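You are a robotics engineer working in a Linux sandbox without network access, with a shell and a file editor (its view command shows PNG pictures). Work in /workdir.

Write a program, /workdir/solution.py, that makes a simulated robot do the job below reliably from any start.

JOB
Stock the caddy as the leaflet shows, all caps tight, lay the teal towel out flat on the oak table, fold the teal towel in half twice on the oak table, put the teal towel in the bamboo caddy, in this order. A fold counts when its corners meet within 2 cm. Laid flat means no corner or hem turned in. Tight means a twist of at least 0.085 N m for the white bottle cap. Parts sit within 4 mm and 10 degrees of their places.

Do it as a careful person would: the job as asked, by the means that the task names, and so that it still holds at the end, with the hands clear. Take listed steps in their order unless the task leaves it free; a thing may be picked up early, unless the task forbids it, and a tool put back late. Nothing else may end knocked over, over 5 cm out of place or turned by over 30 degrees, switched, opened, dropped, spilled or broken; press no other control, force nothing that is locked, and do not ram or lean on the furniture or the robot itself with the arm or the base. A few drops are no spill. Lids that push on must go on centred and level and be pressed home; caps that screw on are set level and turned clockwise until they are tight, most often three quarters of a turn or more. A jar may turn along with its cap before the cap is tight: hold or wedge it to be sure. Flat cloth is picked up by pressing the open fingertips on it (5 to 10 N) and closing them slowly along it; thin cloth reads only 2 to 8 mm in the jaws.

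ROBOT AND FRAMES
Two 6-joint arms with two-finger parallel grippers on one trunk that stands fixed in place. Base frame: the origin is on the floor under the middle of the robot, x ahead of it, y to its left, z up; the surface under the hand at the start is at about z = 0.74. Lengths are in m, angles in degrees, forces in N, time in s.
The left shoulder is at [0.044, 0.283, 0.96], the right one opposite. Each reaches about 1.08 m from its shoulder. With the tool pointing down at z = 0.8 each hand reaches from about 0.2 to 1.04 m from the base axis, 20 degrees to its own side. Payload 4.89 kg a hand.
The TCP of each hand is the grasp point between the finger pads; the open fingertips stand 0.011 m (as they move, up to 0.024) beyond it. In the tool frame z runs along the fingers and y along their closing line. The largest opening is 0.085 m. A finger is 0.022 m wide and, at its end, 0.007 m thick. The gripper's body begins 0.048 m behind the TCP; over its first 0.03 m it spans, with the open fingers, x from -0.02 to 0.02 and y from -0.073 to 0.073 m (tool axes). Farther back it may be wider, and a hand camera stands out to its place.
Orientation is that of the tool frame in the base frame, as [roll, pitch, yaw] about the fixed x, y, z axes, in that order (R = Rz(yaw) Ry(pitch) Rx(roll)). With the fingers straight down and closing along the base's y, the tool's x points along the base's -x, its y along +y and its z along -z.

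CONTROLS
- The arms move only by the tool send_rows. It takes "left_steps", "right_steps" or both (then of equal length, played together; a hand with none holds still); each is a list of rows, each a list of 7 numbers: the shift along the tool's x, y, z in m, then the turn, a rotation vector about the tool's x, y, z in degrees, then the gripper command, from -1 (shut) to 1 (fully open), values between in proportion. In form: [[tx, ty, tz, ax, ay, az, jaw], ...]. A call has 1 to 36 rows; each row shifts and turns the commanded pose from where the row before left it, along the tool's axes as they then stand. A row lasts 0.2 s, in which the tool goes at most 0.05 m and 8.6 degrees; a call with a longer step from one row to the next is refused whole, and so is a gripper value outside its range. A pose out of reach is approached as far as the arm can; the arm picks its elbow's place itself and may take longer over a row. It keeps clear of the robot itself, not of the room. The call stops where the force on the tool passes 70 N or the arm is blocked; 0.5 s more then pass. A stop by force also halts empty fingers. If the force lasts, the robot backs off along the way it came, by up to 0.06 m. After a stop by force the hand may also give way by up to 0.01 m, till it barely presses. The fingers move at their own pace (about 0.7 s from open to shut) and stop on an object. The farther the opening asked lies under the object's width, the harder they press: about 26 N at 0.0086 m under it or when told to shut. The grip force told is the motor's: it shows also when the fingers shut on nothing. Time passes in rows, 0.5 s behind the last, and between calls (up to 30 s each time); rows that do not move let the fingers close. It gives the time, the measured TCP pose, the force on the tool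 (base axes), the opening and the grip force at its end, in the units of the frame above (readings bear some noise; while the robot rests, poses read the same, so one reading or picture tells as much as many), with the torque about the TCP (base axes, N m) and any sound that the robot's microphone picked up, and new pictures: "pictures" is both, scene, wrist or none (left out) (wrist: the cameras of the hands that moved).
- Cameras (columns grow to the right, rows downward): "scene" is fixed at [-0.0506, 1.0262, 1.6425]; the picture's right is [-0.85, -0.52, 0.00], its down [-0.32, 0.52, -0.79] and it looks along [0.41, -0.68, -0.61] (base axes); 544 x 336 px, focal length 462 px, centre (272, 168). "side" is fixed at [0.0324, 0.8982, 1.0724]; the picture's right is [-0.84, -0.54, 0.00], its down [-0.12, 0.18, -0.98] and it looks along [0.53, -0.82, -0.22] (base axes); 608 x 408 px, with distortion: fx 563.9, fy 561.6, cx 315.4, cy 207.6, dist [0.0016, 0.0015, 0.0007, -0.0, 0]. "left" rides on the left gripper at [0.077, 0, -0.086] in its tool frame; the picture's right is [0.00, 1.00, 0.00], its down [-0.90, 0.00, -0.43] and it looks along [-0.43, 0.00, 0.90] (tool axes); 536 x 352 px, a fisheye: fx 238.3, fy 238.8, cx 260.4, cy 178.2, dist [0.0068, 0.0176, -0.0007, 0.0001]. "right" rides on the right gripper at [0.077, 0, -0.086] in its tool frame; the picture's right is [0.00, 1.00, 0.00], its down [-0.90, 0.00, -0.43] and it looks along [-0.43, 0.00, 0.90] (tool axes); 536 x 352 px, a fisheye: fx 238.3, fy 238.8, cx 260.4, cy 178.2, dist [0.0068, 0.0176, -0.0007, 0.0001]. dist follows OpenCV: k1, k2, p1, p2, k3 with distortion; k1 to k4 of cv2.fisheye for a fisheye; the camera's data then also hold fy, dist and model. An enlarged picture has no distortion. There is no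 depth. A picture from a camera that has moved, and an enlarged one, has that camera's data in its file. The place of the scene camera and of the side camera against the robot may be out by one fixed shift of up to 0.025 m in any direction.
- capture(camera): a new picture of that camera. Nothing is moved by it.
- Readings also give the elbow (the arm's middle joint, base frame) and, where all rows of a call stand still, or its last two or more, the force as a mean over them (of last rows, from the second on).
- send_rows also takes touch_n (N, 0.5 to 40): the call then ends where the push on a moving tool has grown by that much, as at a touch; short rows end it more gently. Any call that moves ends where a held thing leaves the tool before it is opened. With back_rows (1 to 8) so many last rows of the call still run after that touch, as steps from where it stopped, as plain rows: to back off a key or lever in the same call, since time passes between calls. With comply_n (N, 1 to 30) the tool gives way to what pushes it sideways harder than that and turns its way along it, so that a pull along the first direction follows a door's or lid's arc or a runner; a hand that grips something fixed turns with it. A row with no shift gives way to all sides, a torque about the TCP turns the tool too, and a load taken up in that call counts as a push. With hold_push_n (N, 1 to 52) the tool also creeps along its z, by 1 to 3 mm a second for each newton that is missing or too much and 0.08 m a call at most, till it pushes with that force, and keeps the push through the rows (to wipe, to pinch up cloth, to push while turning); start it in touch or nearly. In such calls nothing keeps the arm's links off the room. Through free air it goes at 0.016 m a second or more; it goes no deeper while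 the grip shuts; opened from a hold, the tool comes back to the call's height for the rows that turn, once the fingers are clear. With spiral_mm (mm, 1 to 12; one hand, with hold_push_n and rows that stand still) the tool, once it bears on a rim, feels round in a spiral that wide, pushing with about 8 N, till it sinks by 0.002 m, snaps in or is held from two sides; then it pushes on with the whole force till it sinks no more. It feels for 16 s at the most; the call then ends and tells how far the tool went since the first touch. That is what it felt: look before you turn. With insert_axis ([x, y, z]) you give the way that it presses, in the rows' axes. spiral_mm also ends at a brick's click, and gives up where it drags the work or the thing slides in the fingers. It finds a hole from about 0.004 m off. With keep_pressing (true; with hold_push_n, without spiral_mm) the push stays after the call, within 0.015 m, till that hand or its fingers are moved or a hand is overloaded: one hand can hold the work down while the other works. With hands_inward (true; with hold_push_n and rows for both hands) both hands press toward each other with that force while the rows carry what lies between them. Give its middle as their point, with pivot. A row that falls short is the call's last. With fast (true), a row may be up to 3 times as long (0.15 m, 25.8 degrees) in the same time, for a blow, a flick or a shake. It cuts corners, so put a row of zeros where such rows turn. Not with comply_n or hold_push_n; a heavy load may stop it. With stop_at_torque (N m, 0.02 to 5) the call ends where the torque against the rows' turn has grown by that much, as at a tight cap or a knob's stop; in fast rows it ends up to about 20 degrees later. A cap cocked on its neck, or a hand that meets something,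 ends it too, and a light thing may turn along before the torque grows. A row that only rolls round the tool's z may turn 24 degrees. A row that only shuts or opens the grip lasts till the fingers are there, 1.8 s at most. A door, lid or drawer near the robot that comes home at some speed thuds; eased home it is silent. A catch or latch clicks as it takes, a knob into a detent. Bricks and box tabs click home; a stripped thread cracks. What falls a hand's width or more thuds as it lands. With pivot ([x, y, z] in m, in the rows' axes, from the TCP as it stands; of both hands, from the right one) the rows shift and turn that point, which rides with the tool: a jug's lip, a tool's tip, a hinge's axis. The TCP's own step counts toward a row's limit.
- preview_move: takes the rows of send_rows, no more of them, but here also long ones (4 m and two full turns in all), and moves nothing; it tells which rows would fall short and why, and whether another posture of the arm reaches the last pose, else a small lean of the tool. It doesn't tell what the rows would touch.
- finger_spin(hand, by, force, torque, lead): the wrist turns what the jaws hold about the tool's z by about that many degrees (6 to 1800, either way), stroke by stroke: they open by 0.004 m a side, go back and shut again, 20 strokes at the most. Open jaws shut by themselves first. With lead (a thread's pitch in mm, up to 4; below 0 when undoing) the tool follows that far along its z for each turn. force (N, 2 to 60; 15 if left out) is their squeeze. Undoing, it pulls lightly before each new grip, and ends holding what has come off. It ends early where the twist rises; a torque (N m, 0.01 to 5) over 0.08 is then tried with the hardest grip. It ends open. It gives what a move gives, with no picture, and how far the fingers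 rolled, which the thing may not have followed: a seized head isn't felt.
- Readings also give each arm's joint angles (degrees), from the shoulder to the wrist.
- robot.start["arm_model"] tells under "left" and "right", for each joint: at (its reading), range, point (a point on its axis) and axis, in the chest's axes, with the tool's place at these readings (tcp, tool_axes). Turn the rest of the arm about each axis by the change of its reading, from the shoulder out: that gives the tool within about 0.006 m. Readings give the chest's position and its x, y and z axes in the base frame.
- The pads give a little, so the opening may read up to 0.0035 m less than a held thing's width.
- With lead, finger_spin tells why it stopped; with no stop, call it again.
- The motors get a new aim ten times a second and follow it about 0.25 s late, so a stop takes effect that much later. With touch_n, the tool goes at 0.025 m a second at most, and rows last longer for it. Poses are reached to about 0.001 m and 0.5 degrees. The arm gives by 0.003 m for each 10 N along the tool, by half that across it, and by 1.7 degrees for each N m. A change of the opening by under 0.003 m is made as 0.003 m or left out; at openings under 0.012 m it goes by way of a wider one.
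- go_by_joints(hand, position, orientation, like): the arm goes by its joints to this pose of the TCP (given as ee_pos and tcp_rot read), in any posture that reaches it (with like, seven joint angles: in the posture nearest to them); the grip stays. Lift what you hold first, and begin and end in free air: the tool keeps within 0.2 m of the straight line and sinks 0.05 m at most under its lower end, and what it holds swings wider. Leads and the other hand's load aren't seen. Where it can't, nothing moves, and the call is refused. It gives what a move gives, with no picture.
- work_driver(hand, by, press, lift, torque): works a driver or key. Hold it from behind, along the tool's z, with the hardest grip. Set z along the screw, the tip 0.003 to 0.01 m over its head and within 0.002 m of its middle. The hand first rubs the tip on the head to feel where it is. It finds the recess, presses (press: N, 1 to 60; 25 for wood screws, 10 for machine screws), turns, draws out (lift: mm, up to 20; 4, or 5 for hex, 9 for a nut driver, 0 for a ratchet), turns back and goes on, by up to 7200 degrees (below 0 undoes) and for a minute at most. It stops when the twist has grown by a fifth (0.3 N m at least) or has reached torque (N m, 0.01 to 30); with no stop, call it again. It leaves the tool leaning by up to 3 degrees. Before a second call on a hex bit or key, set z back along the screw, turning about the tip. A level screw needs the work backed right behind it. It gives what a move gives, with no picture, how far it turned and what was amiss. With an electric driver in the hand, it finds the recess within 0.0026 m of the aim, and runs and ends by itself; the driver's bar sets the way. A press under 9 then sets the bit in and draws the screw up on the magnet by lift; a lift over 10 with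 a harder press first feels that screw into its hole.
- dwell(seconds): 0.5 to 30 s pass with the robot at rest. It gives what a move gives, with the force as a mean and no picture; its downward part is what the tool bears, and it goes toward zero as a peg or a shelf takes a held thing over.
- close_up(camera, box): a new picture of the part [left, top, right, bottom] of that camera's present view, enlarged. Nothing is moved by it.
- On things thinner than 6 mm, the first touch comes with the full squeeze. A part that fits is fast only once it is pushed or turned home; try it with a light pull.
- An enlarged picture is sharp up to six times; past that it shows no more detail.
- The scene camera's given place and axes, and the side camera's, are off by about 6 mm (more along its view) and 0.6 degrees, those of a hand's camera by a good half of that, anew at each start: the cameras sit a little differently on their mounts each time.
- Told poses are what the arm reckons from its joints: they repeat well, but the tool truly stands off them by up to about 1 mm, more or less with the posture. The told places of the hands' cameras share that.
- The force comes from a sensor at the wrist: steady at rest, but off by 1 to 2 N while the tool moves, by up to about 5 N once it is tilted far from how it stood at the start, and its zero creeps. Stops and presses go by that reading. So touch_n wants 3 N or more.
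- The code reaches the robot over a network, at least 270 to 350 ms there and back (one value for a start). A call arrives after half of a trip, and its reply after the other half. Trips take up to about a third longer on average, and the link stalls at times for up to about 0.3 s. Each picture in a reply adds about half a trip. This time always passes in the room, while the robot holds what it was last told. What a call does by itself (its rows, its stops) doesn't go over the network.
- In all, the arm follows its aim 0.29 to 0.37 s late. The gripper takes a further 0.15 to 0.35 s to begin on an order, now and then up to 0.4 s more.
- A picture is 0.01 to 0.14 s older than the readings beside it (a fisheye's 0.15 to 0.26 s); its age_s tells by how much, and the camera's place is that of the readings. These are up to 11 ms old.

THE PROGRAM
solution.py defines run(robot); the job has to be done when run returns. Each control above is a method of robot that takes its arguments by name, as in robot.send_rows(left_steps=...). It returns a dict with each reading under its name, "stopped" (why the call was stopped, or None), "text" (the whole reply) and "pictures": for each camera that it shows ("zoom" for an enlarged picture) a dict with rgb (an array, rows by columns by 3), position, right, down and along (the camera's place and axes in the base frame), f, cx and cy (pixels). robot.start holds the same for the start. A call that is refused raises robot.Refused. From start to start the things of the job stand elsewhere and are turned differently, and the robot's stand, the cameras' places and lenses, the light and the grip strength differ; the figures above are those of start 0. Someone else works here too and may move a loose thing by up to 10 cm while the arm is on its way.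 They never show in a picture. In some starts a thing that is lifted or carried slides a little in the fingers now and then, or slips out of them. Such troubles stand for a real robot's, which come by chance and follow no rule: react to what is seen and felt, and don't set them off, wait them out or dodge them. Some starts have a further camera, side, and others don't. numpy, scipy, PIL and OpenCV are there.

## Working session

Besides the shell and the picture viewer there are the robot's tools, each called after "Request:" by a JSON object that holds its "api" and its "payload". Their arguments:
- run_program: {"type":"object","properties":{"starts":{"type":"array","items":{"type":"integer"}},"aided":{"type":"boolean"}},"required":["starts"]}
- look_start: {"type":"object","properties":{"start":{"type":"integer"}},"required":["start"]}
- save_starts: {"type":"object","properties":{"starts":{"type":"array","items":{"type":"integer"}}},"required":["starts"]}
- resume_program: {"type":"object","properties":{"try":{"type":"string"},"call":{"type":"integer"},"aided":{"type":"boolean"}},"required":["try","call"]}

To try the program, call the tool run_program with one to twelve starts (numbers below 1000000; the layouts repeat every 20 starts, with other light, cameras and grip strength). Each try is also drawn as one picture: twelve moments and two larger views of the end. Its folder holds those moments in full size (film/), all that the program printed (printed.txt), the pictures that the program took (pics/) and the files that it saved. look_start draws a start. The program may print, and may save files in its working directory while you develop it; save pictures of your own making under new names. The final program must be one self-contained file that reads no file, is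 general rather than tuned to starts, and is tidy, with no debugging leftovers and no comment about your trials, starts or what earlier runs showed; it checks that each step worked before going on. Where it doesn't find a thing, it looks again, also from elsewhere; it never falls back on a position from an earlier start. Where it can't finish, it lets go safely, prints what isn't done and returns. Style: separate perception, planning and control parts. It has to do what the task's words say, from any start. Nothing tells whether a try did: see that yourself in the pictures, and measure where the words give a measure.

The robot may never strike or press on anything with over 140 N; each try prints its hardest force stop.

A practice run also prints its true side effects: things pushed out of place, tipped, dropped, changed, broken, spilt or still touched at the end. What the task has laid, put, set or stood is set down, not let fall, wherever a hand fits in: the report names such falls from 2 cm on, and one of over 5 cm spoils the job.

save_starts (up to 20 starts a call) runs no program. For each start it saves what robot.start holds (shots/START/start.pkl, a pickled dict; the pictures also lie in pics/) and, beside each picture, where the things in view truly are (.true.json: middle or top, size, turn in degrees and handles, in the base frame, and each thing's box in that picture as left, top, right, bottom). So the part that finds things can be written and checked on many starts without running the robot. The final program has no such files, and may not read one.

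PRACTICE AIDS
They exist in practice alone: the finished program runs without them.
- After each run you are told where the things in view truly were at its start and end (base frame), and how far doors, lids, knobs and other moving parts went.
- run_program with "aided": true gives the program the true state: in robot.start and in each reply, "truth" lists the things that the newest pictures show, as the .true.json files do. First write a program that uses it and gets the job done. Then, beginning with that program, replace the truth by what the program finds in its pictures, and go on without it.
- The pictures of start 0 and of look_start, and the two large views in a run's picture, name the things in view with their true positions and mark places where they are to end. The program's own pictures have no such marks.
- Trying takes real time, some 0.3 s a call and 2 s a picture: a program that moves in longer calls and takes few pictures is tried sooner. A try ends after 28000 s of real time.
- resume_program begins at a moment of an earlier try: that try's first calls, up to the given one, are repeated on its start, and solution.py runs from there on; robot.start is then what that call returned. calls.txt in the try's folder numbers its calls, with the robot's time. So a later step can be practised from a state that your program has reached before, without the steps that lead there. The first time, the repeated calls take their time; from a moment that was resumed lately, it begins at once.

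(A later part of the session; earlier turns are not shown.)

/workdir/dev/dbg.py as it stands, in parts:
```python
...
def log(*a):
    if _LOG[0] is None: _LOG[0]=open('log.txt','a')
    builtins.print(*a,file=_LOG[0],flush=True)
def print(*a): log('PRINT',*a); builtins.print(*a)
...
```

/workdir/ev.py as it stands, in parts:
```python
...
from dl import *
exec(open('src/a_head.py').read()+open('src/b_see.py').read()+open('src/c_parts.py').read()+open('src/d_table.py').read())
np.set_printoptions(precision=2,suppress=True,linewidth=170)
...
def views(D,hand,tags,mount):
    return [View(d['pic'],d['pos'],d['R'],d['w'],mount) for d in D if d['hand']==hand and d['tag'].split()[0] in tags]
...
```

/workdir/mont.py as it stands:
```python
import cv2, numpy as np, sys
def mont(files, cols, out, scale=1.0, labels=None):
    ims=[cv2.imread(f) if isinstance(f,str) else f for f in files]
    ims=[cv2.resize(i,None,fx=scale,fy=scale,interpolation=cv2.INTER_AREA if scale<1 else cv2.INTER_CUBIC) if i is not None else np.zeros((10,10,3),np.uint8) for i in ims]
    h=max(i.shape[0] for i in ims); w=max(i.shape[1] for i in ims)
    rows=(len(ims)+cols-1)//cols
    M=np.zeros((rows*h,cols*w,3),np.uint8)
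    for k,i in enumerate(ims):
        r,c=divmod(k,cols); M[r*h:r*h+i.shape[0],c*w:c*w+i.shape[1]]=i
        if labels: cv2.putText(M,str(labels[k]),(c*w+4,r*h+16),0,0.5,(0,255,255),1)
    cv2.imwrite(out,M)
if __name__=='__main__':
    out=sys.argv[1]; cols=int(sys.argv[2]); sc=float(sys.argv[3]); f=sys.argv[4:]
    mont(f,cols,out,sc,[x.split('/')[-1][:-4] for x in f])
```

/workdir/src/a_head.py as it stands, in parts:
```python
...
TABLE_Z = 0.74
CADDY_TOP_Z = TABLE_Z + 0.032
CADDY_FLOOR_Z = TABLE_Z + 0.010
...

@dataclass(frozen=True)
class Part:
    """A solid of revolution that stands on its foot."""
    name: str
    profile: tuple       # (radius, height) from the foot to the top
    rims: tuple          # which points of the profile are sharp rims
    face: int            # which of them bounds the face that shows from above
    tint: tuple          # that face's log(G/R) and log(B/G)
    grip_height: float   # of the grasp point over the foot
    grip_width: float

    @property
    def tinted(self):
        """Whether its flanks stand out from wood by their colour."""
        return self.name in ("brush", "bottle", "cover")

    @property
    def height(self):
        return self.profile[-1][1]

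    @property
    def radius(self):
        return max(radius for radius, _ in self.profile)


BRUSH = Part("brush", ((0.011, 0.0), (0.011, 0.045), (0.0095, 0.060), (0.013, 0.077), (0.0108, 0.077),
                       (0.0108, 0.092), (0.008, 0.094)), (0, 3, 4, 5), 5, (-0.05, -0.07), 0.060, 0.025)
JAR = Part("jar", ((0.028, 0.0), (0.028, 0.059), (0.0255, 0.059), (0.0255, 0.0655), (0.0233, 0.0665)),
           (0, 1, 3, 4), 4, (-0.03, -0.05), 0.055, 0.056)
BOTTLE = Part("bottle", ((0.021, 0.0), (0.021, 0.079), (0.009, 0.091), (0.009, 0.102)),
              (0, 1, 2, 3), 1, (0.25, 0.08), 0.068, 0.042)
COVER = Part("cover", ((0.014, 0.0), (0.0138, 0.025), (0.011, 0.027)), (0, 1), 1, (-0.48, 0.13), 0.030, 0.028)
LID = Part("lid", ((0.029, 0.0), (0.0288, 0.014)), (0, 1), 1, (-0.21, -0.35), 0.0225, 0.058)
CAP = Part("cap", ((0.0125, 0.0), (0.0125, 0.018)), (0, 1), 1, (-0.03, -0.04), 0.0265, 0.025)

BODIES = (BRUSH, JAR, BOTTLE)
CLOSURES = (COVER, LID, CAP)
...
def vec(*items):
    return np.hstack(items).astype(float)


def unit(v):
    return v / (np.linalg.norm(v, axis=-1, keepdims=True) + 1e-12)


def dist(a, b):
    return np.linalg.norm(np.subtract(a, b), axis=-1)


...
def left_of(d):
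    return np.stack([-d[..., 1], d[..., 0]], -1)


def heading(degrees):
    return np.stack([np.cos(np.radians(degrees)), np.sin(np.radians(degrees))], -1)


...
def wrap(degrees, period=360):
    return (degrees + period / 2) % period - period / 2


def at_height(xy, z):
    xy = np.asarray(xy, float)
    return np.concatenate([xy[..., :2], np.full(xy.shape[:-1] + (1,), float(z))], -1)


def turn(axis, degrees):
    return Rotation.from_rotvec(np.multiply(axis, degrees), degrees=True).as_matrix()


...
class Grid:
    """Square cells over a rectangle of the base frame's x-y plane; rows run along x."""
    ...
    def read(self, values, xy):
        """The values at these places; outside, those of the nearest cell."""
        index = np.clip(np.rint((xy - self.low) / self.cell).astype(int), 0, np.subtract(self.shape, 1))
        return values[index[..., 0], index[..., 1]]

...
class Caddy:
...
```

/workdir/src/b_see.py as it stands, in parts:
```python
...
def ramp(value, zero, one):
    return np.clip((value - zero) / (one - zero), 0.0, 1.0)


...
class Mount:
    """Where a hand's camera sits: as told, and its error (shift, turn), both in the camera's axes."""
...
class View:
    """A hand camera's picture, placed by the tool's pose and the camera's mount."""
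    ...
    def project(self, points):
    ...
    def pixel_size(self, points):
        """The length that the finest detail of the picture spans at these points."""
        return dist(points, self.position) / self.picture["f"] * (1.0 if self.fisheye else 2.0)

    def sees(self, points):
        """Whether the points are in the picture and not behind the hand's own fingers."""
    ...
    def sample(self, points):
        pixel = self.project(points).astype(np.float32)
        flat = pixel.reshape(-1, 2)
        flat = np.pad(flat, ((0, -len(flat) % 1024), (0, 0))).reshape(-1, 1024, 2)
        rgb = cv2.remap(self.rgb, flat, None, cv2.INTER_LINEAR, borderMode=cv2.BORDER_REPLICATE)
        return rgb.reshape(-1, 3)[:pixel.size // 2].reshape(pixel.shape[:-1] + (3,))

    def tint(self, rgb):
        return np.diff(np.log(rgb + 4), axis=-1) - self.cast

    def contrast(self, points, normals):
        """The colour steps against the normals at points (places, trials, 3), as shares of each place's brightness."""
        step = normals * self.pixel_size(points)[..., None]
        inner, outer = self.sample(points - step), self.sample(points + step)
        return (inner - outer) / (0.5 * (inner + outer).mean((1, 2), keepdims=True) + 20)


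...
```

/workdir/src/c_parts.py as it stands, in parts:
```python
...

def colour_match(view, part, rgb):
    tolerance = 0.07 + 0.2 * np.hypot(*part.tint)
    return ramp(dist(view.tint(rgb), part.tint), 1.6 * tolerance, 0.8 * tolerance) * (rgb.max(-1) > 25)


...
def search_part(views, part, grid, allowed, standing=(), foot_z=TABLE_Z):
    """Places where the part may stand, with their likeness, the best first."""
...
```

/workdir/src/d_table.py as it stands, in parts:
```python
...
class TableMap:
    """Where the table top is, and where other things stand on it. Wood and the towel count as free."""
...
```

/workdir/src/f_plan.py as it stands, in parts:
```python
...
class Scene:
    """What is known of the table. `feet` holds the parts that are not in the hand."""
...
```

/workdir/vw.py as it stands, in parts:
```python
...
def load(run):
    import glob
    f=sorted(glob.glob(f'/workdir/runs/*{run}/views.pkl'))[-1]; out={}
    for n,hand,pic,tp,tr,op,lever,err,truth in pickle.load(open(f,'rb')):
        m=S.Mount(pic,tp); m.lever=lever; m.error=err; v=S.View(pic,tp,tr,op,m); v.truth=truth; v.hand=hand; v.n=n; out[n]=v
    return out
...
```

```bash
cd /workdir && cat > dd.py <<'E'
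import pickle,glob,cv2,numpy as np,time,sys
exec(''.join(open(f).read() for f in sorted(glob.glob('src/*.py'))))
np.set_printoptions(precision=3,suppress=True,linewidth=170)
NAMES={'brush':'face brush','jar':'cotton pad jar','bottle':'micellar water bottle','cover':'brush cover','lid':'bamboo jar lid','cap':'white bottle cap'}
PARTS={p.name:p for p in BODIES+CLOSURES}
def mkview(v):
    m=Mount.__new__(Mount); m.lever,m.error=v[6],v[7]; return View(v[2],v[3],v[4],v[5],m)
def cases(runs=('056',),up=False):
    for d in sorted(x for r in runs for x in glob.glob(f'runs/{r}_*')):
        V=pickle.load(open(d+'/views.pkl','rb')); D=pickle.load(open(d+'/drops.pkl','rb'))
        for n0,c in D.items():
            vs=[v for v in V if n0<v[0]<=c['last']]
            if (len(vs)<7)!=up: continue
            t=[t for v in vs for t in v[8] if t['name']==NAMES[c['part']]]
            if not t: continue
            tm=TableMap.__new__(TableMap); tm.grid=Grid((0.05, -0.95), (1.15, 0.90), 0.005); tm.__dict__.update(c['table'])
            sc=Scene(Caddy(*c['caddy']),tm,c['towel'],{PARTS[k]:f for k,f in c['feet'].items()})
            yield dict(name=d[-2:]+c['part'],part=PARTS[c['part']],scene=sc,far=[mkview(v) for v in vs[:4]],near=[mkview(v) for v in vs[4:]],c=np.array(t[-1]['centre']),tilt=t[-1]['tilt'],truth=vs[-1][8])
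def crop(v,c,r,size=130):
    p=v.project(c); k=size/(2*r/v.pixel_size(c))
    return cv2.warpAffine(v.picture['rgb'][...,::-1],np.array([[k,0,size/2-k*p[0]],[0,k,size/2-k*p[1]]]),(size,size),flags=cv2.INTER_CUBIC),(lambda q:(v.project(q)-p)*k+size/2)
if __name__=='__main__':
    from mont import mont
    ims=[];lab=[]
    for c in cases():
        if c['part'].name in sys.argv[1].split(','):
            for k,v in enumerate(c['near']): ims.append(crop(v,c['c'],0.8*np.hypot(c['part'].height,2*c['part'].radius))[0]); lab.append(f"{c['name']} {c['tilt']}" if k==0 else '')
    mont(ims,12,'v/m.png',1,lab)
E
python3 dd.py cover,lid,cap
```

```text
(no output)
```

View /workdir/v/m.png

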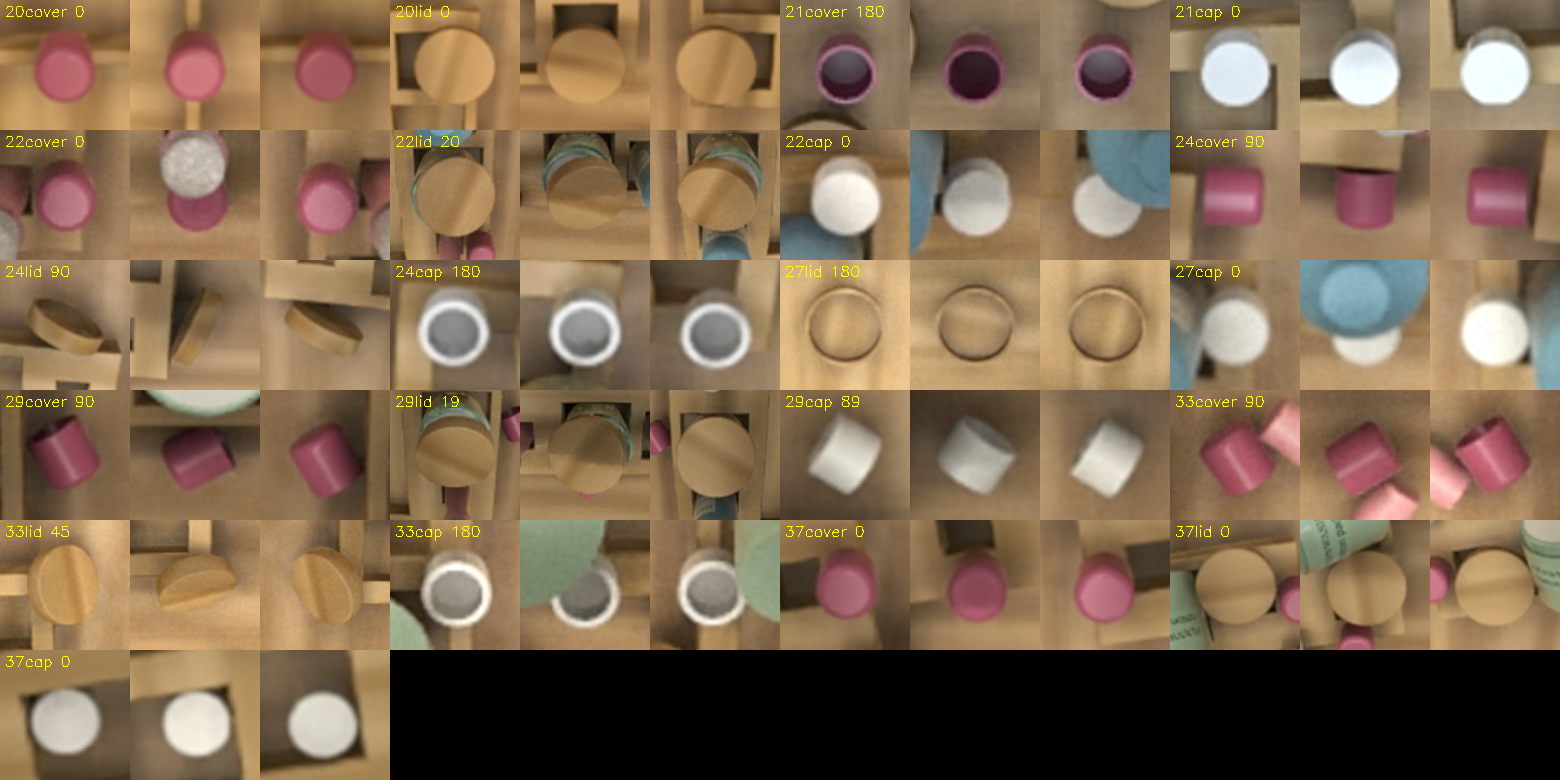

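```bash
cd /workdir && python3 dd.py brush,jar,bottle
```

```text
(no output)
```

View /workdir/v/m.png

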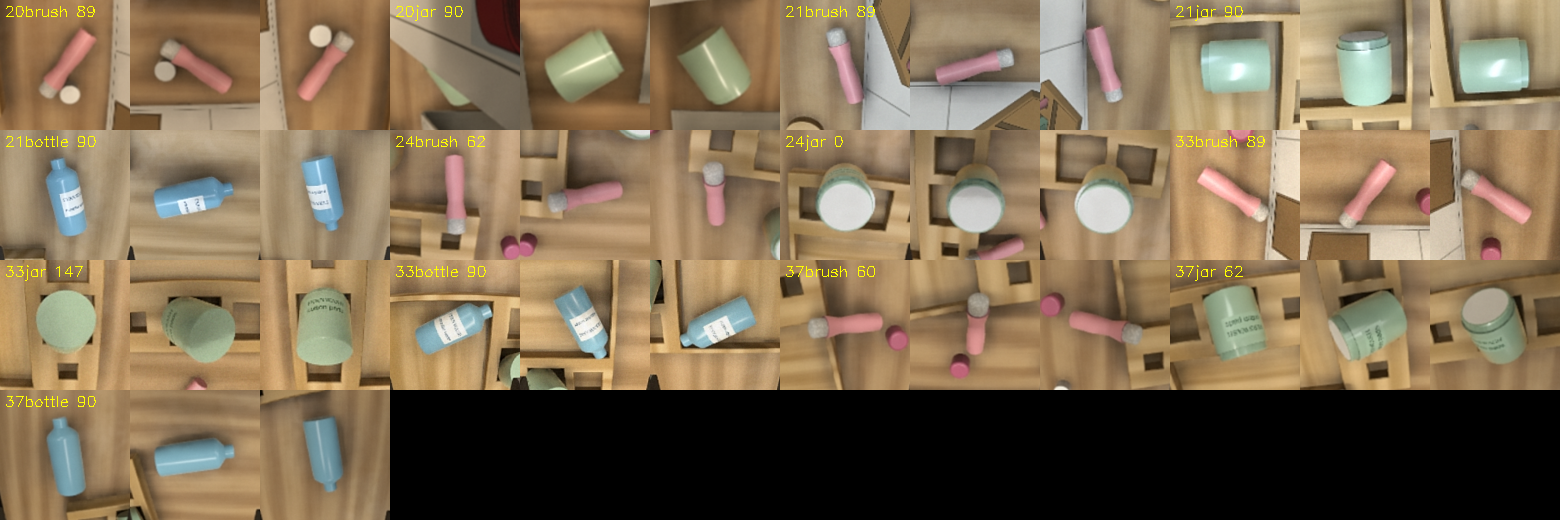

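```bash
cd /workdir && python3 - <<'E'
from dd import *
for c in cases():
    if c['tilt']>50 or c['part'].name in('cover','cap'):
        o=[]
        for v in c['near']+c['far']:
            if v.sees(c['c']):
                pts=c['c']+np.random.normal(0,0.3*c['part'].radius,(40,3)); rgb=v.sample(pts); o.append(np.r_[np.median(v.tint(rgb),0),np.median(rgb.mean(-1))/100])
        o=np.array(o); print(c['name'],c['tilt'],np.median(o[:3],0).round(2),np.median(o[3:],0).round(2),np.ptp(o,axis=0).round(2))
E
```

```text
20brush 89 [-0.37  0.    1.47] [-0.35  0.01  1.8 ] [0.04 0.02 0.61]
20jar 90 [ 0.11 -0.16  1.54] [ 0.09 -0.16  1.59] [0.16 0.08 0.73]
20cover 0 [-0.56  0.16  1.31] [-0.47  0.13  1.49] [0.14 0.06 0.39]
21brush 89 [-0.36 -0.01  1.8 ] [-0.34 -0.02  2.02] [0.04 0.02 0.52]
21jar 90 [ 0.08 -0.13  2.11] [ 0.08 -0.14  2.04] [0.03 0.04 0.23]
21bottle 90 [-0.01 -0.04  2.09] [ 0.01 -0.03  2.33] [0.25 0.12 0.76]
21cover 180 [-0.23  0.01  0.85] [-0.68  0.11  0.74] [0.49 0.14 0.6 ]
21cap 0 [-0.04 -0.05  2.41] [-0.08 -0.09  2.53] [0.05 0.05 0.22]
22cover 0 [-0.43  0.11  1.38] [-0.43  0.12  1.2 ] [0.45 0.26 0.37]
22cap 0 [-0.03 -0.04  1.77] [-0.02 -0.04  2.17] [0.19 0.11 0.7 ]
24brush 62 [-0.38 -0.01  1.64] [-0.38 -0.01  1.67] [0.05 0.04 0.51]
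24cover 90 [-0.44  0.09  1.42] [-0.51  0.12  1.41] [0.17 0.15 0.48]
24lid 90 [-0.26 -0.45  0.97] [-0.29 -0.52  0.72] [0.06 0.1  0.57]
24cap 180 [-0.03 -0.05  1.38] [-0.03 -0.06  1.45] [0.01 0.02 0.58]
27lid 180 [-0.23 -0.36  1.43] [-0.23 -0.4   1.47] [0.05 0.18 0.39]
27cap 0 [-0.03 -0.05  2.08] [-0.04 -0.04  2.33] [0.29 0.14 1.19]
29cover 90 [-0.62  0.17  0.98] [-0.53  0.11  0.97] [0.61 0.23 0.79]
29cap 89 [-0.04 -0.06  2.11] [-0.04 -0.04  1.69] [0.1  0.07 0.54]
33brush 89 [-0.37 -0.    1.7 ] [-0.29 -0.    1.95] [0.08 0.01 0.34]
33jar 147 [ 0.09 -0.17  1.6 ] [ 0.09 -0.19  1.59] [0.03 0.05 0.55]
33bottle 90 [-0.    0.01  2.27] [0.01 0.02 2.23] [0.03 0.04 0.32]
33cover 90 [-0.63  0.16  1.21] [-0.56  0.13  1.29] [0.5  0.36 1.22]
33cap 180 [-0.05 -0.06  1.43] [-0.01 -0.08  1.69] [0.13 0.11 0.87]
37brush 60 [-0.41 -0.01  1.35] [-0.39 -0.03  1.55] [0.08 0.04 0.25]
37jar 62 [ 0.12 -0.14  1.46] [ 0.12 -0.16  1.61] [0.02 0.07 0.36]
37bottle 90 [0.27 0.09 1.52] [0.24 0.08 1.6 ] [0.05 0.01 0.19]
37cover 0 [-0.48  0.12  1.25] [-0.59  0.15  1.28] [0.13 0.06 0.42]
37cap 0 [-0.03 -0.04  2.13] [-0.02 -0.05  2.38] [0.01 0.03 0.49]
```

```bash
cd /workdir && cp -r src src_055 && python3 - <<'E'
import re
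p='src/a_head.py'; s=open(p).read()
s=s.replace('''    tint: tuple          # that face's log(G/R) and log(B/G)
''','''    tint: tuple          # that face's log(G/R) and log(B/G)
    flank: tuple         # the tint of its side, and the height up to which it has that tint
''')
s=s.replace('''BRUSH = Part("brush", ((0.011, 0.0), (0.011, 0.045), (0.0095, 0.060), (0.013, 0.077), (0.0108, 0.077),
                       (0.0108, 0.092), (0.008, 0.094)), (0, 3, 4, 5), 5, (-0.05, -0.07), 0.060, 0.025)
JAR = Part("jar", ((0.028, 0.0), (0.028, 0.059), (0.0255, 0.059), (0.0255, 0.0655), (0.0233, 0.0665)),
           (0, 1, 3, 4), 4, (-0.03, -0.05), 0.055, 0.056)
BOTTLE = Part("bottle", ((0.021, 0.0), (0.021, 0.079), (0.009, 0.091), (0.009, 0.102)),
              (0, 1, 2, 3), 1, (0.25, 0.08), 0.068, 0.042)
COVER = Part("cover", ((0.014, 0.0), (0.0138, 0.025), (0.011, 0.027)), (0, 1), 1, (-0.48, 0.13), 0.030, 0.028)
LID = Part("lid", ((0.029, 0.0), (0.0288, 0.014)), (0, 1), 1, (-0.21, -0.35), 0.0225, 0.058)
CAP = Part("cap", ((0.0125, 0.0), (0.0125, 0.018)), (0, 1), 1, (-0.03, -0.04), 0.0265, 0.025)
''','''WHITE, PINK, GREEN = (-0.03, -0.05), (-0.37, 0.0), (0.10, -0.15)
BLUE, ROSE, BAMBOO = (0.25, 0.08), (-0.48, 0.13), (-0.21, -0.35)

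BRUSH = Part("brush", ((0.011, 0.0), (0.011, 0.045), (0.0095, 0.060), (0.013, 0.077), (0.0108, 0.077),
                       (0.0108, 0.092), (0.008, 0.094)), (0, 3, 4, 5), 5, (-0.05, -0.07), (PINK, 0.077), 0.060, 0.025)
JAR = Part("jar", ((0.028, 0.0), (0.028, 0.059), (0.0255, 0.059), (0.0255, 0.0655), (0.0233, 0.0665)),
           (0, 1, 3, 4), 4, WHITE, (GREEN, 0.066), 0.055, 0.056)
BOTTLE = Part("bottle", ((0.021, 0.0), (0.021, 0.079), (0.009, 0.091), (0.009, 0.102)),
              (0, 1, 2, 3), 1, BLUE, (BLUE, 0.102), 0.068, 0.042)
COVER = Part("cover", ((0.014, 0.0), (0.0138, 0.025), (0.011, 0.027)), (0, 1), 1, ROSE, (ROSE, 0.027), 0.030, 0.028)
LID = Part("lid", ((0.029, 0.0), (0.0288, 0.014)), (0, 1), 1, BAMBOO, (BAMBOO, 0.014), 0.0225, 0.058)
CAP = Part("cap", ((0.0125, 0.0), (0.0125, 0.018)), (0, 1), 1, WHITE, (WHITE, 0.018), 0.0265, 0.025)
''')
s=s.replace('''    @property
    def radius(self):
        return max(radius for radius, _ in self.profile)
''','''    @property
    def radius(self):
        return max(radius for radius, _ in self.profile)
''')
s=s.replace('''@dataclass
class Hold:''','''@dataclass
class Lie:
    """How a fallen part lies: its middle, and the direction from its foot to its top."""
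    middle: np.ndarray
    axis: np.ndarray

    @property
    def tilt(self):
        return np.degrees(np.arccos(np.clip(self.axis[2], -1, 1)))


@dataclass
class Hold:''')
open(p,'w').write(s)
p='src/c_parts.py'; s=open(p).read()
s=s.replace('''def colour_match(view, part, rgb):
    tolerance = 0.07 + 0.2 * np.hypot(*part.tint)
    return ramp(dist(view.tint(rgb), part.tint), 1.6 * tolerance, 0.8 * tolerance) * (rgb.max(-1) > 25)
''','''def colour_match(view, tint, rgb):
    tolerance = 0.07 + 0.2 * np.linalg.norm(tint, axis=-1)
    return ramp(dist(view.tint(rgb), tint), 1.6 * tolerance, 0.8 * tolerance) * (rgb.max(-1) > 25)
''').replace('colour_match(view, part, ','colour_match(view, part.tint, ')
open(p,'w').write(s)
E
cat > src/c_partz.py <<'E'
# ======================================================================================
# Perception: a part that has fallen
# ======================================================================================

def revolved(flat):
    """Pairs of (radius, height), turned round the z axis."""
    radial = heading(np.arange(0, 360, 15))
    return np.array([vec(radius * way, height) for radius, height in flat for way in radial])


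class Skin:
    """Points all over a part's surface and on its rims, about its middle."""

    def __init__(self, part):
        profile = np.array([(0, 0), *part.profile, (0, part.height)])
        along = unit(np.diff(profile, axis=0))
        counts = np.rint(dist(profile[1:], profile[:-1]) / (0.12 * np.sqrt(2 * part.radius * part.height))).astype(int)
        flat = np.array([profile[k] + (step + 0.5) / count * (profile[k + 1] - profile[k])
                         for k, count in enumerate(counts) for step in range(count)])
        along_flat, rims = np.repeat(along, counts, axis=0), np.add(part.rims, 1)
        self.points, self.rims = (revolved(places - (0, part.height / 2)) for places in (flat, profile[rims]))
        self.normals, self.tangents = revolved(-left_of(along_flat)), revolved(along_flat)
        self.rim_sides = [revolved(-left_of(along[rims - k])) for k in (0, 1)]
        self.rim_tangents = unit(np.cross(self.rims, (0, 0, 1)))
        self.tints = np.where(self.points[:, 2:] + part.height / 2 < part.flank[1], part.flank[0], part.tint)

    def marks(self, view, middles, axes, blur):
        """How well the picture's colours and edges, blurred by so many pixels, show the part in each of these poses."""
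        across = unit(np.cross(axes, (0.6, 0.8, 0.01)))
        frames = np.stack([across, np.cross(axes, across), axes], 1)
        eyes = np.einsum("nij,nj->ni", frames, view.position - middles)

        def facing(points, normals):
            return np.sum(unit(eyes[:, None] - points) * normals, -1)

        def placed(pose, local):
            return np.einsum("ni,nij->nj", local, frames[pose])

        def means(pose, values):
            return np.bincount(pose, values, len(axes)) / (np.bincount(pose, minlength=len(axes)) + 1)

        front = facing(self.points, self.normals)
        pose, k = np.nonzero(front > 0.1)
        colour = means(pose, colour_match(view, self.tints[k], view.sample(middles[pose] + placed(pose, self.points[k]))))
        on_edge = np.hstack([(np.abs(front) < 0.13) & (np.abs(self.normals[:, 2]) < 0.9),
                             np.maximum(*(facing(self.rims, side) for side in self.rim_sides)) > 0])
        pose, k = np.nonzero(on_edge)
        points = middles[pose] + placed(pose, np.vstack([self.points, self.rims])[k])
        tangents = placed(pose, np.vstack([self.tangents, self.rim_tangents])[k])
        normals = blur * unit(np.cross(tangents, points - view.position))
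        step = np.linalg.norm(view.contrast(points[:, None], normals[:, None])[:, 0], axis=-1)
        return 0.5 * colour + means(pose, step / (step + 0.15))


def shows_hollow(views, part, lie):
    """Whether the upper end of the closure is its open one: darker within than on its rim."""
    up = lie.axis * np.sign(lie.axis[2])
    across = unit(np.cross(up, (0.6, 0.8, 0.01)))
    circle = heading(np.arange(0, 360, 10)) @ np.array([across, np.cross(up, across)])
    rings = lie.middle + up * part.height / 2 + np.linspace(0.6, 0.95, 8)[:, None, None] * part.radius * circle
    shade = np.median([np.median(view.sample(rings).mean(-1), axis=1) for view in views], axis=0)
    return np.max(shade / np.minimum.accumulate(shade))


def fit_lie(views, part, middle):
    """How the part lies near this place, and a mark for the fit: the best of many guesses are varied in turn."""
    skin, random = Skin(part), np.random.default_rng(0)
    middles, axes = np.tile(middle, (40, 1)), unit(random.normal(size=(40, 3)))
    for spread, kept in ((1, 40), (0.7, 30), (0.5, 20), (0.35, 12), (0.25, 8), (0.18, 6), (0.12, 4), (0.08, 2), (0.05, 1)):
        noise = spread * random.normal(size=(2, len(axes), 1200 // len(axes), 3))
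        noise[:, :, 0] = 0
        flips = np.where(np.arange(noise.shape[2]) % 4 == 3, -1, 1)[:, None]
        middles, axes = middles[:, None] + 0.006 * noise[0], unit(axes[:, None] * flips + 0.35 * noise[1])
        marks = np.mean([skin.marks(view, middles.reshape(-1, 3), axes.reshape(-1, 3), 1 + 4 * spread)
                         for view in views], axis=0).reshape(axes.shape[:2])
        best = np.argsort(-marks.max(1))[:kept]
        middles, axes = (guesses[best, marks[best].argmax(1)] for guesses in (middles, axes))
    return Lie(middles[0], axes[0]), marks.max()
E
cat > fe.py <<'E'
from dd import *
from mont import mont
ims=[];lab=[]
for c in cases():
    if len(sys.argv)>1 and c['part'].name not in sys.argv[1]: continue
    t=time.time(); p=c['part']; lie,m=fit_lie(c['near'],p,c['c']+np.random.default_rng(1).normal(0,0.004,3))
    print(c['name'],c['tilt'],'%.0f'%lie.tilt,((lie.middle-c['c'])*1000).round(1),'m %.2f'%m,'h %.2f'%shows_hollow(c['near'],p,lie) if p in CLOSURES else '','%.1fs'%(time.time()-t),flush=True)
E
python3 fe.py
```

```text
20brush 89 89 [ 1.2  1.1 -0.2] m 1.09  4.9s
20jar 90 85 [-0.3  1.7 -1.2] m 0.83  3.4s
20cover 0 179 [-0.  -0.4 -0.6] m 0.95 h 1.00 3.0s
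20lid 0 175 [-0.2  0.3 -1.6] m 1.14 h 1.01 3.3s
21brush 89 89 [ 0.6 -1.1  1.2] m 1.08  4.2s
21jar 90 90 [0.6 0.1 0.8] m 1.02  3.2s
21bottle 90 88 [ 0.6 -0.6 -0.7] m 0.93  3.9s
21cover 180 15 [ 0.3 -0.   7.6] m 0.90 h 1.30 3.2s
21cap 0 179 [ 0.  -0.5  2.3] m 1.19 h 1.00 3.2s
22cover 0 1 [-1.9  0.8  4.8] m 0.90 h 1.02 3.2s
22lid 20 166 [-1.7  1.2  4.6] m 1.03 h 1.01 3.5s
22cap 0 179 [-0.1  0.4  2.5] m 1.12 h 1.01 3.2s
24brush 62 61 [ 0.2  1.5 -0.5] m 1.01  4.6s
24jar 0 0 [0.3 0.7 2.6] m 0.94  4.0s
24cover 90 164 [-0.1  2.3  3.6] m 0.94 h 1.00 3.2s
24lid 90 154 [ -6.3 -34.6  -5.5] m 0.95 h 1.00 3.4s
24cap 180 18 [-0.   1.6  5.2] m 1.21 h 1.44 3.2s
27lid 180 149 [-1.1  0.  -3.4] m 1.14 h 1.00 3.2s
27cap 0 13 [0.5 1.  2. ] m 0.98 h 1.00 3.2s
29cover 90 166 [ 0.7 -0.4  0.9] m 0.91 h 1.00 3.1s
29lid 19 167 [ 0.1  1.2 -1.8] m 1.07 h 1.00 3.7s
29cap 89 90 [-0.5  0.4  0.9] m 1.15 h 1.00 3.4s
33brush 89 91 [-1.   1.2  1.3] m 1.08  4.3s
33jar 147 148 [ 0.8 -0.2  1.2] m 1.00  3.5s
33bottle 90 88 [ 0.   0.2 -0.5] m 0.98  3.3s
33cover 90 160 [5.3 0.  0.5] m 0.96 h 1.00 3.2s
33lid 45 172 [-0.8  0.7 -4.5] m 0.86 h 1.01 3.6s
33cap 180 27 [ 2.  -0.   4.9] m 1.06 h 1.10 3.7s
37brush 60 59 [ 2.2  1.2 -0.4] m 1.06  4.7s
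37jar 62 64 [ 0.5  0.7 -1.2] m 0.99  3.1s
37bottle 90 88 [ 0.6 -0.2  0.5] m 1.02  3.9s
37cover 0 176 [ 0.6  1.2 -1.2] m 0.98 h 1.00 3.1s
37lid 0 2 [ 0.3  0.5 -0. ] m 1.17 h 1.00 3.5s
37cap 0 169 [0.3 1.2 8.8] m 1.19 h 1.00 3.4s
```

```bash
cd /workdir && cat > fe2.py <<'E'
from dd import *
for c in cases():
    p=c['part']
    if p not in CLOSURES: continue
    sk=Skin(p); out=[]
    for blur in (1,2):
      o=[]
      for tilt in sorted({0,90,c['tilt']%180}):
        az=np.arange(0,360,10.); ax=np.c_[np.sin(np.radians(tilt))*heading(az),np.full(36,np.cos(np.radians(tilt)))]
        ax=ax[:1] if tilt==0 else ax
        sh=np.stack(np.meshgrid(*[[-.001,0,.001]]*3),-1).reshape(-1,3)
        M=np.repeat(c['c']+sh,len(ax),0); A=np.tile(ax,(27,1))
        m=np.mean([sk.marks(v,M,A,blur) for v in c['near']],0); o.append('%d:%.2f'%(tilt,m.max()))
      out.append(' '.join(o))
    print(c['name'],c['tilt'],' | '.join(out))
E
python3 fe2.py
```

```text
20cover 0 0:0.91 90:0.74 | 0:1.01 90:0.88
20lid 0 0:1.09 90:0.83 | 0:1.19 90:0.94
21cover 180 0:0.78 90:0.72 | 0:0.90 90:0.85
21cap 0 0:1.15 90:0.98 | 0:1.22 90:1.12
22cover 0 0:0.85 90:0.76 | 0:0.97 90:0.88
22lid 20 0:0.95 20:1.00 90:0.80 | 0:1.07 20:1.09 90:0.89
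22cap 0 0:1.09 90:0.97 | 0:1.16 90:1.09
24cover 90 0:0.86 90:0.86 | 0:0.99 90:0.98
24lid 90 0:0.71 90:0.87 | 0:0.82 90:0.98
24cap 180 0:1.15 90:1.06 | 0:1.21 90:1.17
27lid 180 0:0.96 90:0.89 | 0:1.04 90:1.00
27cap 0 0:0.90 90:0.81 | 0:1.00 90:0.95
29cover 90 0:0.84 90:0.85 | 0:0.95 90:0.94
29lid 19 0:0.95 19:1.02 90:0.81 | 0:1.06 19:1.12 90:0.93
29cap 89 0:0.97 89:1.10 90:1.11 | 0:1.10 89:1.18 90:1.20
33cover 90 0:0.85 90:0.85 | 0:0.97 90:0.95
33lid 45 0:0.77 45:0.82 90:0.71 | 0:0.89 45:0.91 90:0.83
33cap 180 0:0.98 90:0.91 | 0:1.04 90:1.02
37cover 0 0:0.92 90:0.78 | 0:1.02 90:0.91
37lid 0 0:1.13 90:0.90 | 0:1.21 90:1.00
37cap 0 0:1.11 90:0.97 | 0:1.17 90:1.09
```

```bash
cd /workdir && python3 - <<'E'
p='src/c_partz.py'; s=open(p).read()
s=s.replace('''        self.tints = np.where(''','''        areas = flat[:, 0] * np.repeat(dist(profile[1:], profile[:-1]) / np.maximum(counts, 1), counts)
        self.shares = np.repeat(areas, 24) / (6 * areas.sum()) * (part is not LID)
        self.tints = np.where(''')
s=s.replace('''        colour = means(pose, colour_match(view, self.tints[k], view.sample(middles[pose] + placed(pose, self.points[k]))))
''','''        match = colour_match(view, self.tints[k], view.sample(middles[pose] + placed(pose, self.points[k])))
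        nearness = np.linalg.norm(eyes, axis=1).mean() / np.linalg.norm(eyes, axis=1)
        colour = np.bincount(pose, (2 * match - 1) * front[pose, k] * self.shares[k], len(axes)) * nearness ** 2
''')
open(p,'w').write(s)
E
sed -i "s/fit_lie(c\['near'\]/fit_lie(c['near']+[v for v in c['far'] if len(sys.argv)>2 and v.sees(c['c'])]/" fe.py; python3 fe.py cover,cap,lid > v/a.txt & python3 fe.py cover,cap,lid 1 > v/b.txt; wait; paste v/a.txt v/b.txt | sed -E 's/ +/ /g'
```

```text
20cover 0 179 [-0.1 -0.2 -0.2] m 0.87 h 1.00 4.7s	20cover 0 178 [-0.5 -0.5 -1.1] m 0.85 h 1.00 8.9s
20lid 0 175 [-0.2 0.3 -1.6] m 0.66 h 1.01 6.9s	20lid 0 176 [-0.9 -0.7 -0.2] m 0.66 h 1.02 13.8s
21cover 180 176 [ 0.5 -0.3 0.5] m 0.66 h 2.41 5.9s	21cover 180 169 [ 1.7 -0.3 0.4] m 0.65 h 2.25 12.6s
21cap 0 179 [-0. -0.4 0.9] m 1.14 h 1.00 5.4s	21cap 0 175 [ 0.1 -0.1 1. ] m 1.03 h 1.00 14.6s
22cover 0 177 [-0.8 0.6 1.1] m 0.79 h 1.06 6.5s	22cover 0 176 [-0.4 0.6 0.7] m 0.68 h 1.03 11.7s
22lid 20 172 [-1.3 1.4 2.8] m 0.57 h 1.01 6.7s	22lid 20 20 [-0.9 0.4 0.8] m 0.61 h 1.01 12.3s
22cap 0 1 [-0.1 0.3 2.2] m 1.05 h 1.01 6.1s	22cap 0 178 [-0.2 0.4 2.4] m 0.97 h 1.00 10.9s
24cover 90 82 [-0. 0.1 1.9] m 0.80 h 1.06 5.5s	24cover 90 82 [-0.2 0.2 1.9] m 0.77 h 1.06 10.7s
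24lid 90 90 [ 0.3 -0.1 0.5] m 0.64 h 1.50 6.7s	24lid 90 90 [ 0.2 -0. 0.8] m 0.65 h 1.53 11.9s
24cap 180 168 [0.4 1. 4. ] m 1.16 h 1.53 6.4s	24cap 180 168 [0.4 1. 4.2] m 1.13 h 1.49 13.7s
27lid 180 152 [-0.3 0.1 -5.8] m 0.65 h 1.00 6.8s	27lid 180 29 [-1.4 1.6 -1. ] m 0.63 h 1.07 9.7s
27cap 0 172 [0.5 0.7 0.4] m 0.85 h 1.01 6.0s	27cap 0 14 [0.8 0.3 1.6] m 0.77 h 1.00 6.9s
29cover 90 90 [-1.1 2.2 0.5] m 0.70 h 1.57 5.7s	29cover 90 90 [-0.6 1.3 2. ] m 0.64 h 1.02 7.0s
29lid 19 174 [-0.2 2.5 -4.1] m 0.58 h 1.00 5.3s	29lid 19 165 [-0.7 1.1 -0.4] m 0.60 h 1.02 5.6s
29cap 89 90 [-0.5 0.4 1.3] m 1.06 h 1.00 4.7s	29cap 89 90 [-0.6 0.5 2. ] m 0.92 h 1.00 7.0s
33cover 90 175 [4.5 0.4 0.3] m 0.74 h 1.00 5.1s	33cover 90 166 [5.6 1.1 1.1] m 0.65 h 1.00 7.2s
33lid 45 137 [-0.4 0.3 0.5] m 0.53 h 1.06 7.4s	33lid 45 137 [-0.3 0.2 0.3] m 0.52 h 1.05 6.6s
33cap 180 176 [ 1. -0.3 2.1] m 0.95 h 1.64 5.6s	33cap 180 72 [1.4 0. 6.6] m 0.71 h 1.00 6.7s
37cover 0 176 [ 0.5 1.2 -1.2] m 0.90 h 1.00 5.1s	37cover 0 177 [ 0.2 0.9 -1.2] m 0.88 h 1.00 7.2s
37lid 0 3 [ 0.3 0.5 -0.4] m 0.69 h 1.00 7.1s	37lid 0 5 [0. 1. 0.4] m 0.68 h 1.00 8.2s
37cap 0 5 [0.9 0.7 3.9] m 1.15 h 1.00 5.6s	37cap 0 6 [1.1 0.3 3.9] m 1.11 h 1.00 5.8s
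```

```bash
cd /workdir && cat > src/c_partz.py <<'E'
# ======================================================================================
# Perception: a part that has fallen
# ======================================================================================

def colour_centre(views, part, grid, allowed):
    """The middle of the largest body of space that shows the colour of the part's side in all the views."""
    points = np.array([at_height(grid.xy, TABLE_Z + z) for z in np.arange(0.006, 0.085, grid.cell)])
    seen = np.array([view.sees(points) for view in views])
    match = np.array([colour_match(view, part.flank[0], view.sample(points)) for view in views])
    votes = allowed * ramp((match * seen).sum(0) / np.maximum(seen.sum(0), 2.5), 0.5, 1.0) ** 2
    peak = points.reshape(-1, 3)[ndimage.uniform_filter(votes, round(2 * part.radius / grid.cell)).argmax()]
    weights = votes * (dist(points, peak) < max(0.6 * part.height, part.radius))
    return np.tensordot(weights, points, 3) / weights.sum() if weights.sum() > 10 else None


def rough_place(views, part, grid, allowed, standing):
    """About where the fallen part's middle is, or None. The lid has no colour of its own: it is known by its disc."""
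    if part is not LID:
        return colour_centre(views, part, grid, allowed)
    found = [item for z in (TABLE_Z, CADDY_FLOOR_Z, 0.76, CADDY_TOP_Z, 0.79, CADDY_FLOOR_Z + JAR.height - 0.004)
             for item in search_part(views, part, grid, allowed, standing, z)[:1]]
    return max(found, key=lambda item: item[0])[1] + vec(0, 0, part.height / 2) if found else None


def revolved(flat):
    """Pairs of (radius, height), turned round the z axis in 24 steps."""
    return np.array([vec(radius * way, height) for radius, height in flat for way in heading(np.arange(0, 360, 15))])


def frames_about(axes):
    across = unit(np.cross(axes, (0.6, 0.8, 0.01)))
    return np.stack([across, np.cross(axes, across), axes], -2)


class Skin:
    """Points all over a part's surface and on its rims, about its middle."""

    def __init__(self, part):
        profile = np.array([(0, 0), *part.profile, (0, part.height)])
        steps, rims = np.diff(profile, axis=0), np.add(part.rims, 1)
        counts = np.ceil(np.linalg.norm(steps, axis=1) / (0.2 * np.sqrt(part.radius * part.height))).astype(int)
        bands = np.repeat(steps / counts[:, None], counts, axis=0)
        places = np.cumsum(bands, axis=0) - bands / 2
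        self.points, self.rims = (revolved(flat - (0, part.height / 2)) for flat in (places, profile[rims]))
        self.normals = revolved(-left_of(unit(bands)))
        self.rim_sides = [revolved(-left_of(unit(steps[rims - k]))) for k in (0, 1)]
        self.edges = np.vstack([self.points, self.rims])
        self.tangents = np.vstack([revolved(unit(bands)), unit(np.cross(self.rims, (0, 0, 1)))])
        areas = np.repeat(places[:, 0] * np.linalg.norm(bands, axis=1), 24)
        self.weights = 2 * areas / areas.sum() * (part is not LID)
        self.tints = np.where(self.points[:, 2:] + part.height / 2 < part.flank[1], part.flank[0], part.tint)

    def marks(self, view, middles, axes, blur):
        """How well the picture's colours, and its edges within so many pixels, show the part in each of these poses."""
        frames = frames_about(axes)
        eyes = np.einsum("nij,nj->ni", frames, view.position - middles)
        ranges = np.linalg.norm(eyes, axis=1)

        def facing(points, normals):
            return (eyes @ normals.T - np.sum(points * normals, -1)) / ranges[:, None]

        def turned(pose, local):
            return np.einsum("ni,nij->nj", local, frames[pose])

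        front = facing(self.points, self.normals)
        pose, k = np.nonzero(front > 0.1)
        match = colour_match(view, self.tints[k], view.sample(middles[pose] + turned(pose, self.points[k])))
        colour = np.bincount(pose, (2 * match - 1) * front[pose, k] * self.weights[k]) * (ranges.mean() / ranges) ** 2
        pose, k = np.nonzero(np.hstack([(np.abs(front) < 0.13) & (np.abs(self.normals[:, 2]) < 0.9),
                                        np.maximum(*(facing(self.rims, side) for side in self.rim_sides)) > 0]))
        points = middles[pose] + turned(pose, self.edges[k])
        normals = blur * unit(np.cross(turned(pose, self.tangents[k]), points - view.position))
        step = np.linalg.norm(view.contrast(points[:, None], normals[:, None])[:, 0], axis=-1)
        return colour + np.bincount(pose, step / (step + 0.15)) / np.bincount(pose)


def hollowness(views, part, middle, outward):
    """Above zero if the closure's end that faces this way is darker within than on its rim; zero if it is not seen."""
    circle = heading(np.arange(0, 360, 10)) @ frames_about(outward)[:2]
    rings = middle + outward * part.height / 2 + np.linspace(0.6, 0.95, 8)[:, None, None] * part.radius * circle
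    shades = [np.median(view.sample(rings).mean(-1), axis=1) + 5
              for view in views if unit(view.position - middle) @ outward > 0.25]
    return np.mean([np.max(shade / np.minimum.accumulate(shade)) - 1.1 for shade in shades] or 0)


def fit_lie(views, part, middle):
    """How the part lies near this place, and a mark for the fit. Many guesses are varied, and the best kept."""
    skin, random = Skin(part), np.random.default_rng(0)
    middles, axes = np.tile(middle, (40, 1)), unit(random.normal(size=(40, 3)))
    for spread, kept in zip(np.geomspace(1.2, 0.05, 10), (40, 30, 20, 15, 10, 8, 6, 4, 2, 1)):
        noise = spread * random.normal(size=(2, len(axes), 840 // len(axes), 3))
        noise[:, :, 0] = 0
        flips = np.where(np.arange(noise.shape[2]) % 4 == 3, -1, 1)[:, None]
        middles, axes = middles[:, None] + 0.006 * noise[0], unit(axes[:, None] * flips + 0.35 * noise[1])
        marks = np.mean([skin.marks(view, middles.reshape(-1, 3), axes.reshape(-1, 3), 1 + 3 * spread)
                         for view in views], axis=0).reshape(axes.shape[:2])
        marks += 0.04 * ramp(np.abs(wrap(Lie(middles, axes).tilt, 90)), 15, 0)   # most come to rest level
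        best = np.argsort(-marks.max(1))[:kept]
        middles, axes = (guesses[best, marks[best].argmax(1)] for guesses in (middles, axes))
    middle, axis = middles[0], axes[0]
    if part in CLOSURES:
        axis = min(axis, -axis, key=lambda outward: hollowness(views, part, middle, outward))
    return Lie(middle, axis), marks.max()
E
sed -i 's/np.clip(self.axis\[2\], -1, 1)/np.clip(self.axis[..., 2], -1, 1)/' src/a_head.py
cat > fe.py <<'E'
from dd import *
from mont import mont
ims=[];lab=[]
G=Grid((0.16, -0.30), (0.90, 0.68), 0.004)
for c in cases(*sys.argv[2:3] and [sys.argv[2].split(',')]):
    if len(sys.argv)>1 and c['part'].name not in sys.argv[1]: continue
    t=time.time(); p=c['part']; sc=c['scene']
    others=[(q,vec(tt['centre'][:2],tt['centre'][2]-q.height/2)) for tt in c['truth'] for q in PARTS.values() if tt['name']==NAMES[q.name] and q is not p]
    allowed=sc.table.grid.read(np.minimum(sc.table.thing_gap,sc.table.edge_gap),G.xy)>0.004
    for q,f in others:
        if q is not JAR or p is not LID: allowed&=dist(G.xy,f[:2])>q.radius+0.002
    r=rough_place(c['far'],p,G,allowed,others); t1=time.time()
    if r is None: print(c['name'],'none'); continue
    ok=dist(r,c['c'])<0.05
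    lie,m=fit_lie(c['near'],p,r if ok else c['c'])
    print(c['name'],'rough',((r-c['c'])*1000).round(),c['tilt'],'%.0f'%lie.tilt,((lie.middle-c['c'])*1000).round(1),'m %.2f'%m,'h %.2f %.2f'%tuple(hollowness(c['near'],p,lie.middle,s*lie.axis) for s in(1,-1)) if p in CLOSURES else '','%.1f+%.1fs'%(t1-t,time.time()-t1),flush=True)
E
export OMP_NUM_THREADS=1 OPENBLAS_NUM_THREADS=1; python3 fe.py cover,cap,bottle,jar > v/a.txt & python3 fe.py lid,brush > v/b.txt; wait; cat v/a.txt v/b.txt | sed -E 's/ +/ /g'
```

```text
20jar rough [-5. -3. 13.] 90 89 [-0.1 0.4 0.3] m 0.65 1.0+1.5s
20cover rough [ 82. 326. -19.] 0 0 [-0.2 -0.2 -0.3] m 0.89 h -0.10 0.00 1.0+1.6s
21jar rough [4. 1. 7.] 90 90 [0.4 0.1 1.4] m 0.98 1.1+1.5s
21bottle rough [ -5. -11. 12.] 90 91 [ 0.2 -0.7 -0.1] m 0.83 1.1+2.3s
21cover rough [-174. 495. 9.] 180 179 [ 0.8 -0.1 -0.6] m 0.69 h 0.00 1.23 1.1+1.8s
21cap rough [275. 26. 37.] 0 1 [-0.1 -0.4 1.3] m 1.17 h -0.10 0.00 1.1+2.0s
22cover rough [-96. 497. -19.] 0 2 [-0.9 0.7 1.1] m 0.81 h -0.05 0.00 1.2+2.0s
22cap rough [ 165. -104. 21.] 0 0 [-0.1 0.5 1.9] m 1.08 h -0.09 0.00 1.2+1.7s
24jar rough [ 2. -0. -11.] 0 1 [-0. 0.9 1.6] m 0.81 1.1+2.0s
24cover rough [-121. 383. 10.] 90 90 [-1.7 0.1 1. ] m 0.83 h -0.05 0.00 1.0+1.3s
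24cap rough [ 308. -113. 37.] 180 179 [-0.2 0.3 3.2] m 1.19 h 0.00 0.50 1.0+1.5s
27cap rough [111. 14. 37.] 0 8 [0.4 0.8 0.7] m 0.86 h -0.06 0.00 1.0+1.5s
29cover rough [ 0. 3. 13.] 90 90 [-0.5 1. 0.8] m 0.74 h 0.00 0.00 1.0+1.5s
29cap rough [256. 142. 26.] 89 90 [-0.5 0.3 1.4] m 1.09 h -0.10 0.00 1.1+1.5s
33jar rough [ 1. 6. 14.] 147 147 [ 0.7 -0.1 1.8] m 0.83 1.1+1.8s
33bottle rough [-12. -6. 9.] 90 86 [-0.6 -0.3 1.1] m 0.84 1.3+1.8s
33cover rough [ 3. -1. 13.] 90 0 [2.7 0.4 0.9] m 0.76 h -0.09 0.00 1.0+1.6s
33cap rough [140. -4. 35.] 180 180 [ 1.1 -0.1 2.4] m 0.97 h 0.00 0.59 1.0+1.6s
37jar rough [-2. 7. 12.] 62 61 [ 0.1 0.6 -0.1] m 0.86 1.1+1.9s
37bottle rough [ 1. -4. 10.] 90 90 [0.7 0.3 0. ] m 1.04 1.1+1.8s
37cover rough [1. 1. 9.] 0 2 [ 0.5 1. -1.3] m 0.92 h -0.09 0.00 1.1+1.7s
37cap rough [388. 155. 35.] 0 4 [0.8 0.5 4.1] m 1.16 h -0.10 0.00 1.1+1.7s
20brush rough [ 4. 13. 11.] 89 89 [0.9 1. 1.4] m 1.14 1.0+2.2s
20lid rough [-1. 0. 0.] 0 1 [-0.4 0.3 -1.6] m 0.70 h -0.08 0.00 3.1+1.8s
21brush rough [ 1. -11. 8.] 89 89 [ 0.4 -1. 1.6] m 1.13 1.1+2.6s
22lid rough [-70. 479. -52.] 20 7 [-1.1 1.1 2.8] m 0.59 h -0.07 0.00 3.3+2.1s
24brush rough [-2. 14. -2.] 62 61 [ 0.1 1.4 -0.5] m 0.97 1.1+2.9s
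24lid rough [-127. -40. -2.] 90 90 [0.1 0.1 1.3] m 0.69 h 0.14 0.38 3.3+1.6s
27lid rough [ 66. 459. 10.] 180 27 [-1.1 -0. -4.6] m 0.66 h -0.10 0.00 3.0+1.8s
29lid rough [-1. 3. -0.] 19 5 [-0.2 2.2 -3.6] m 0.62 h -0.09 0.00 2.8+1.9s
33brush rough [-9. 4. 6.] 89 90 [-1. 1.1 1.5] m 1.12 1.0+2.3s
33lid rough [ -35. -588. -18.] 45 44 [-0.4 0.4 0.7] m 0.54 h -0.05 0.00 3.3+1.9s
37brush rough [17. -0. -6.] 60 61 [ 2.4 1.1 -0.2] m 0.99 1.1+2.8s
37lid rough [-0. 1. 0.] 0 2 [ 0.4 0.4 -0.5] m 0.73 h -0.10 0.00 2.9+1.9s
```

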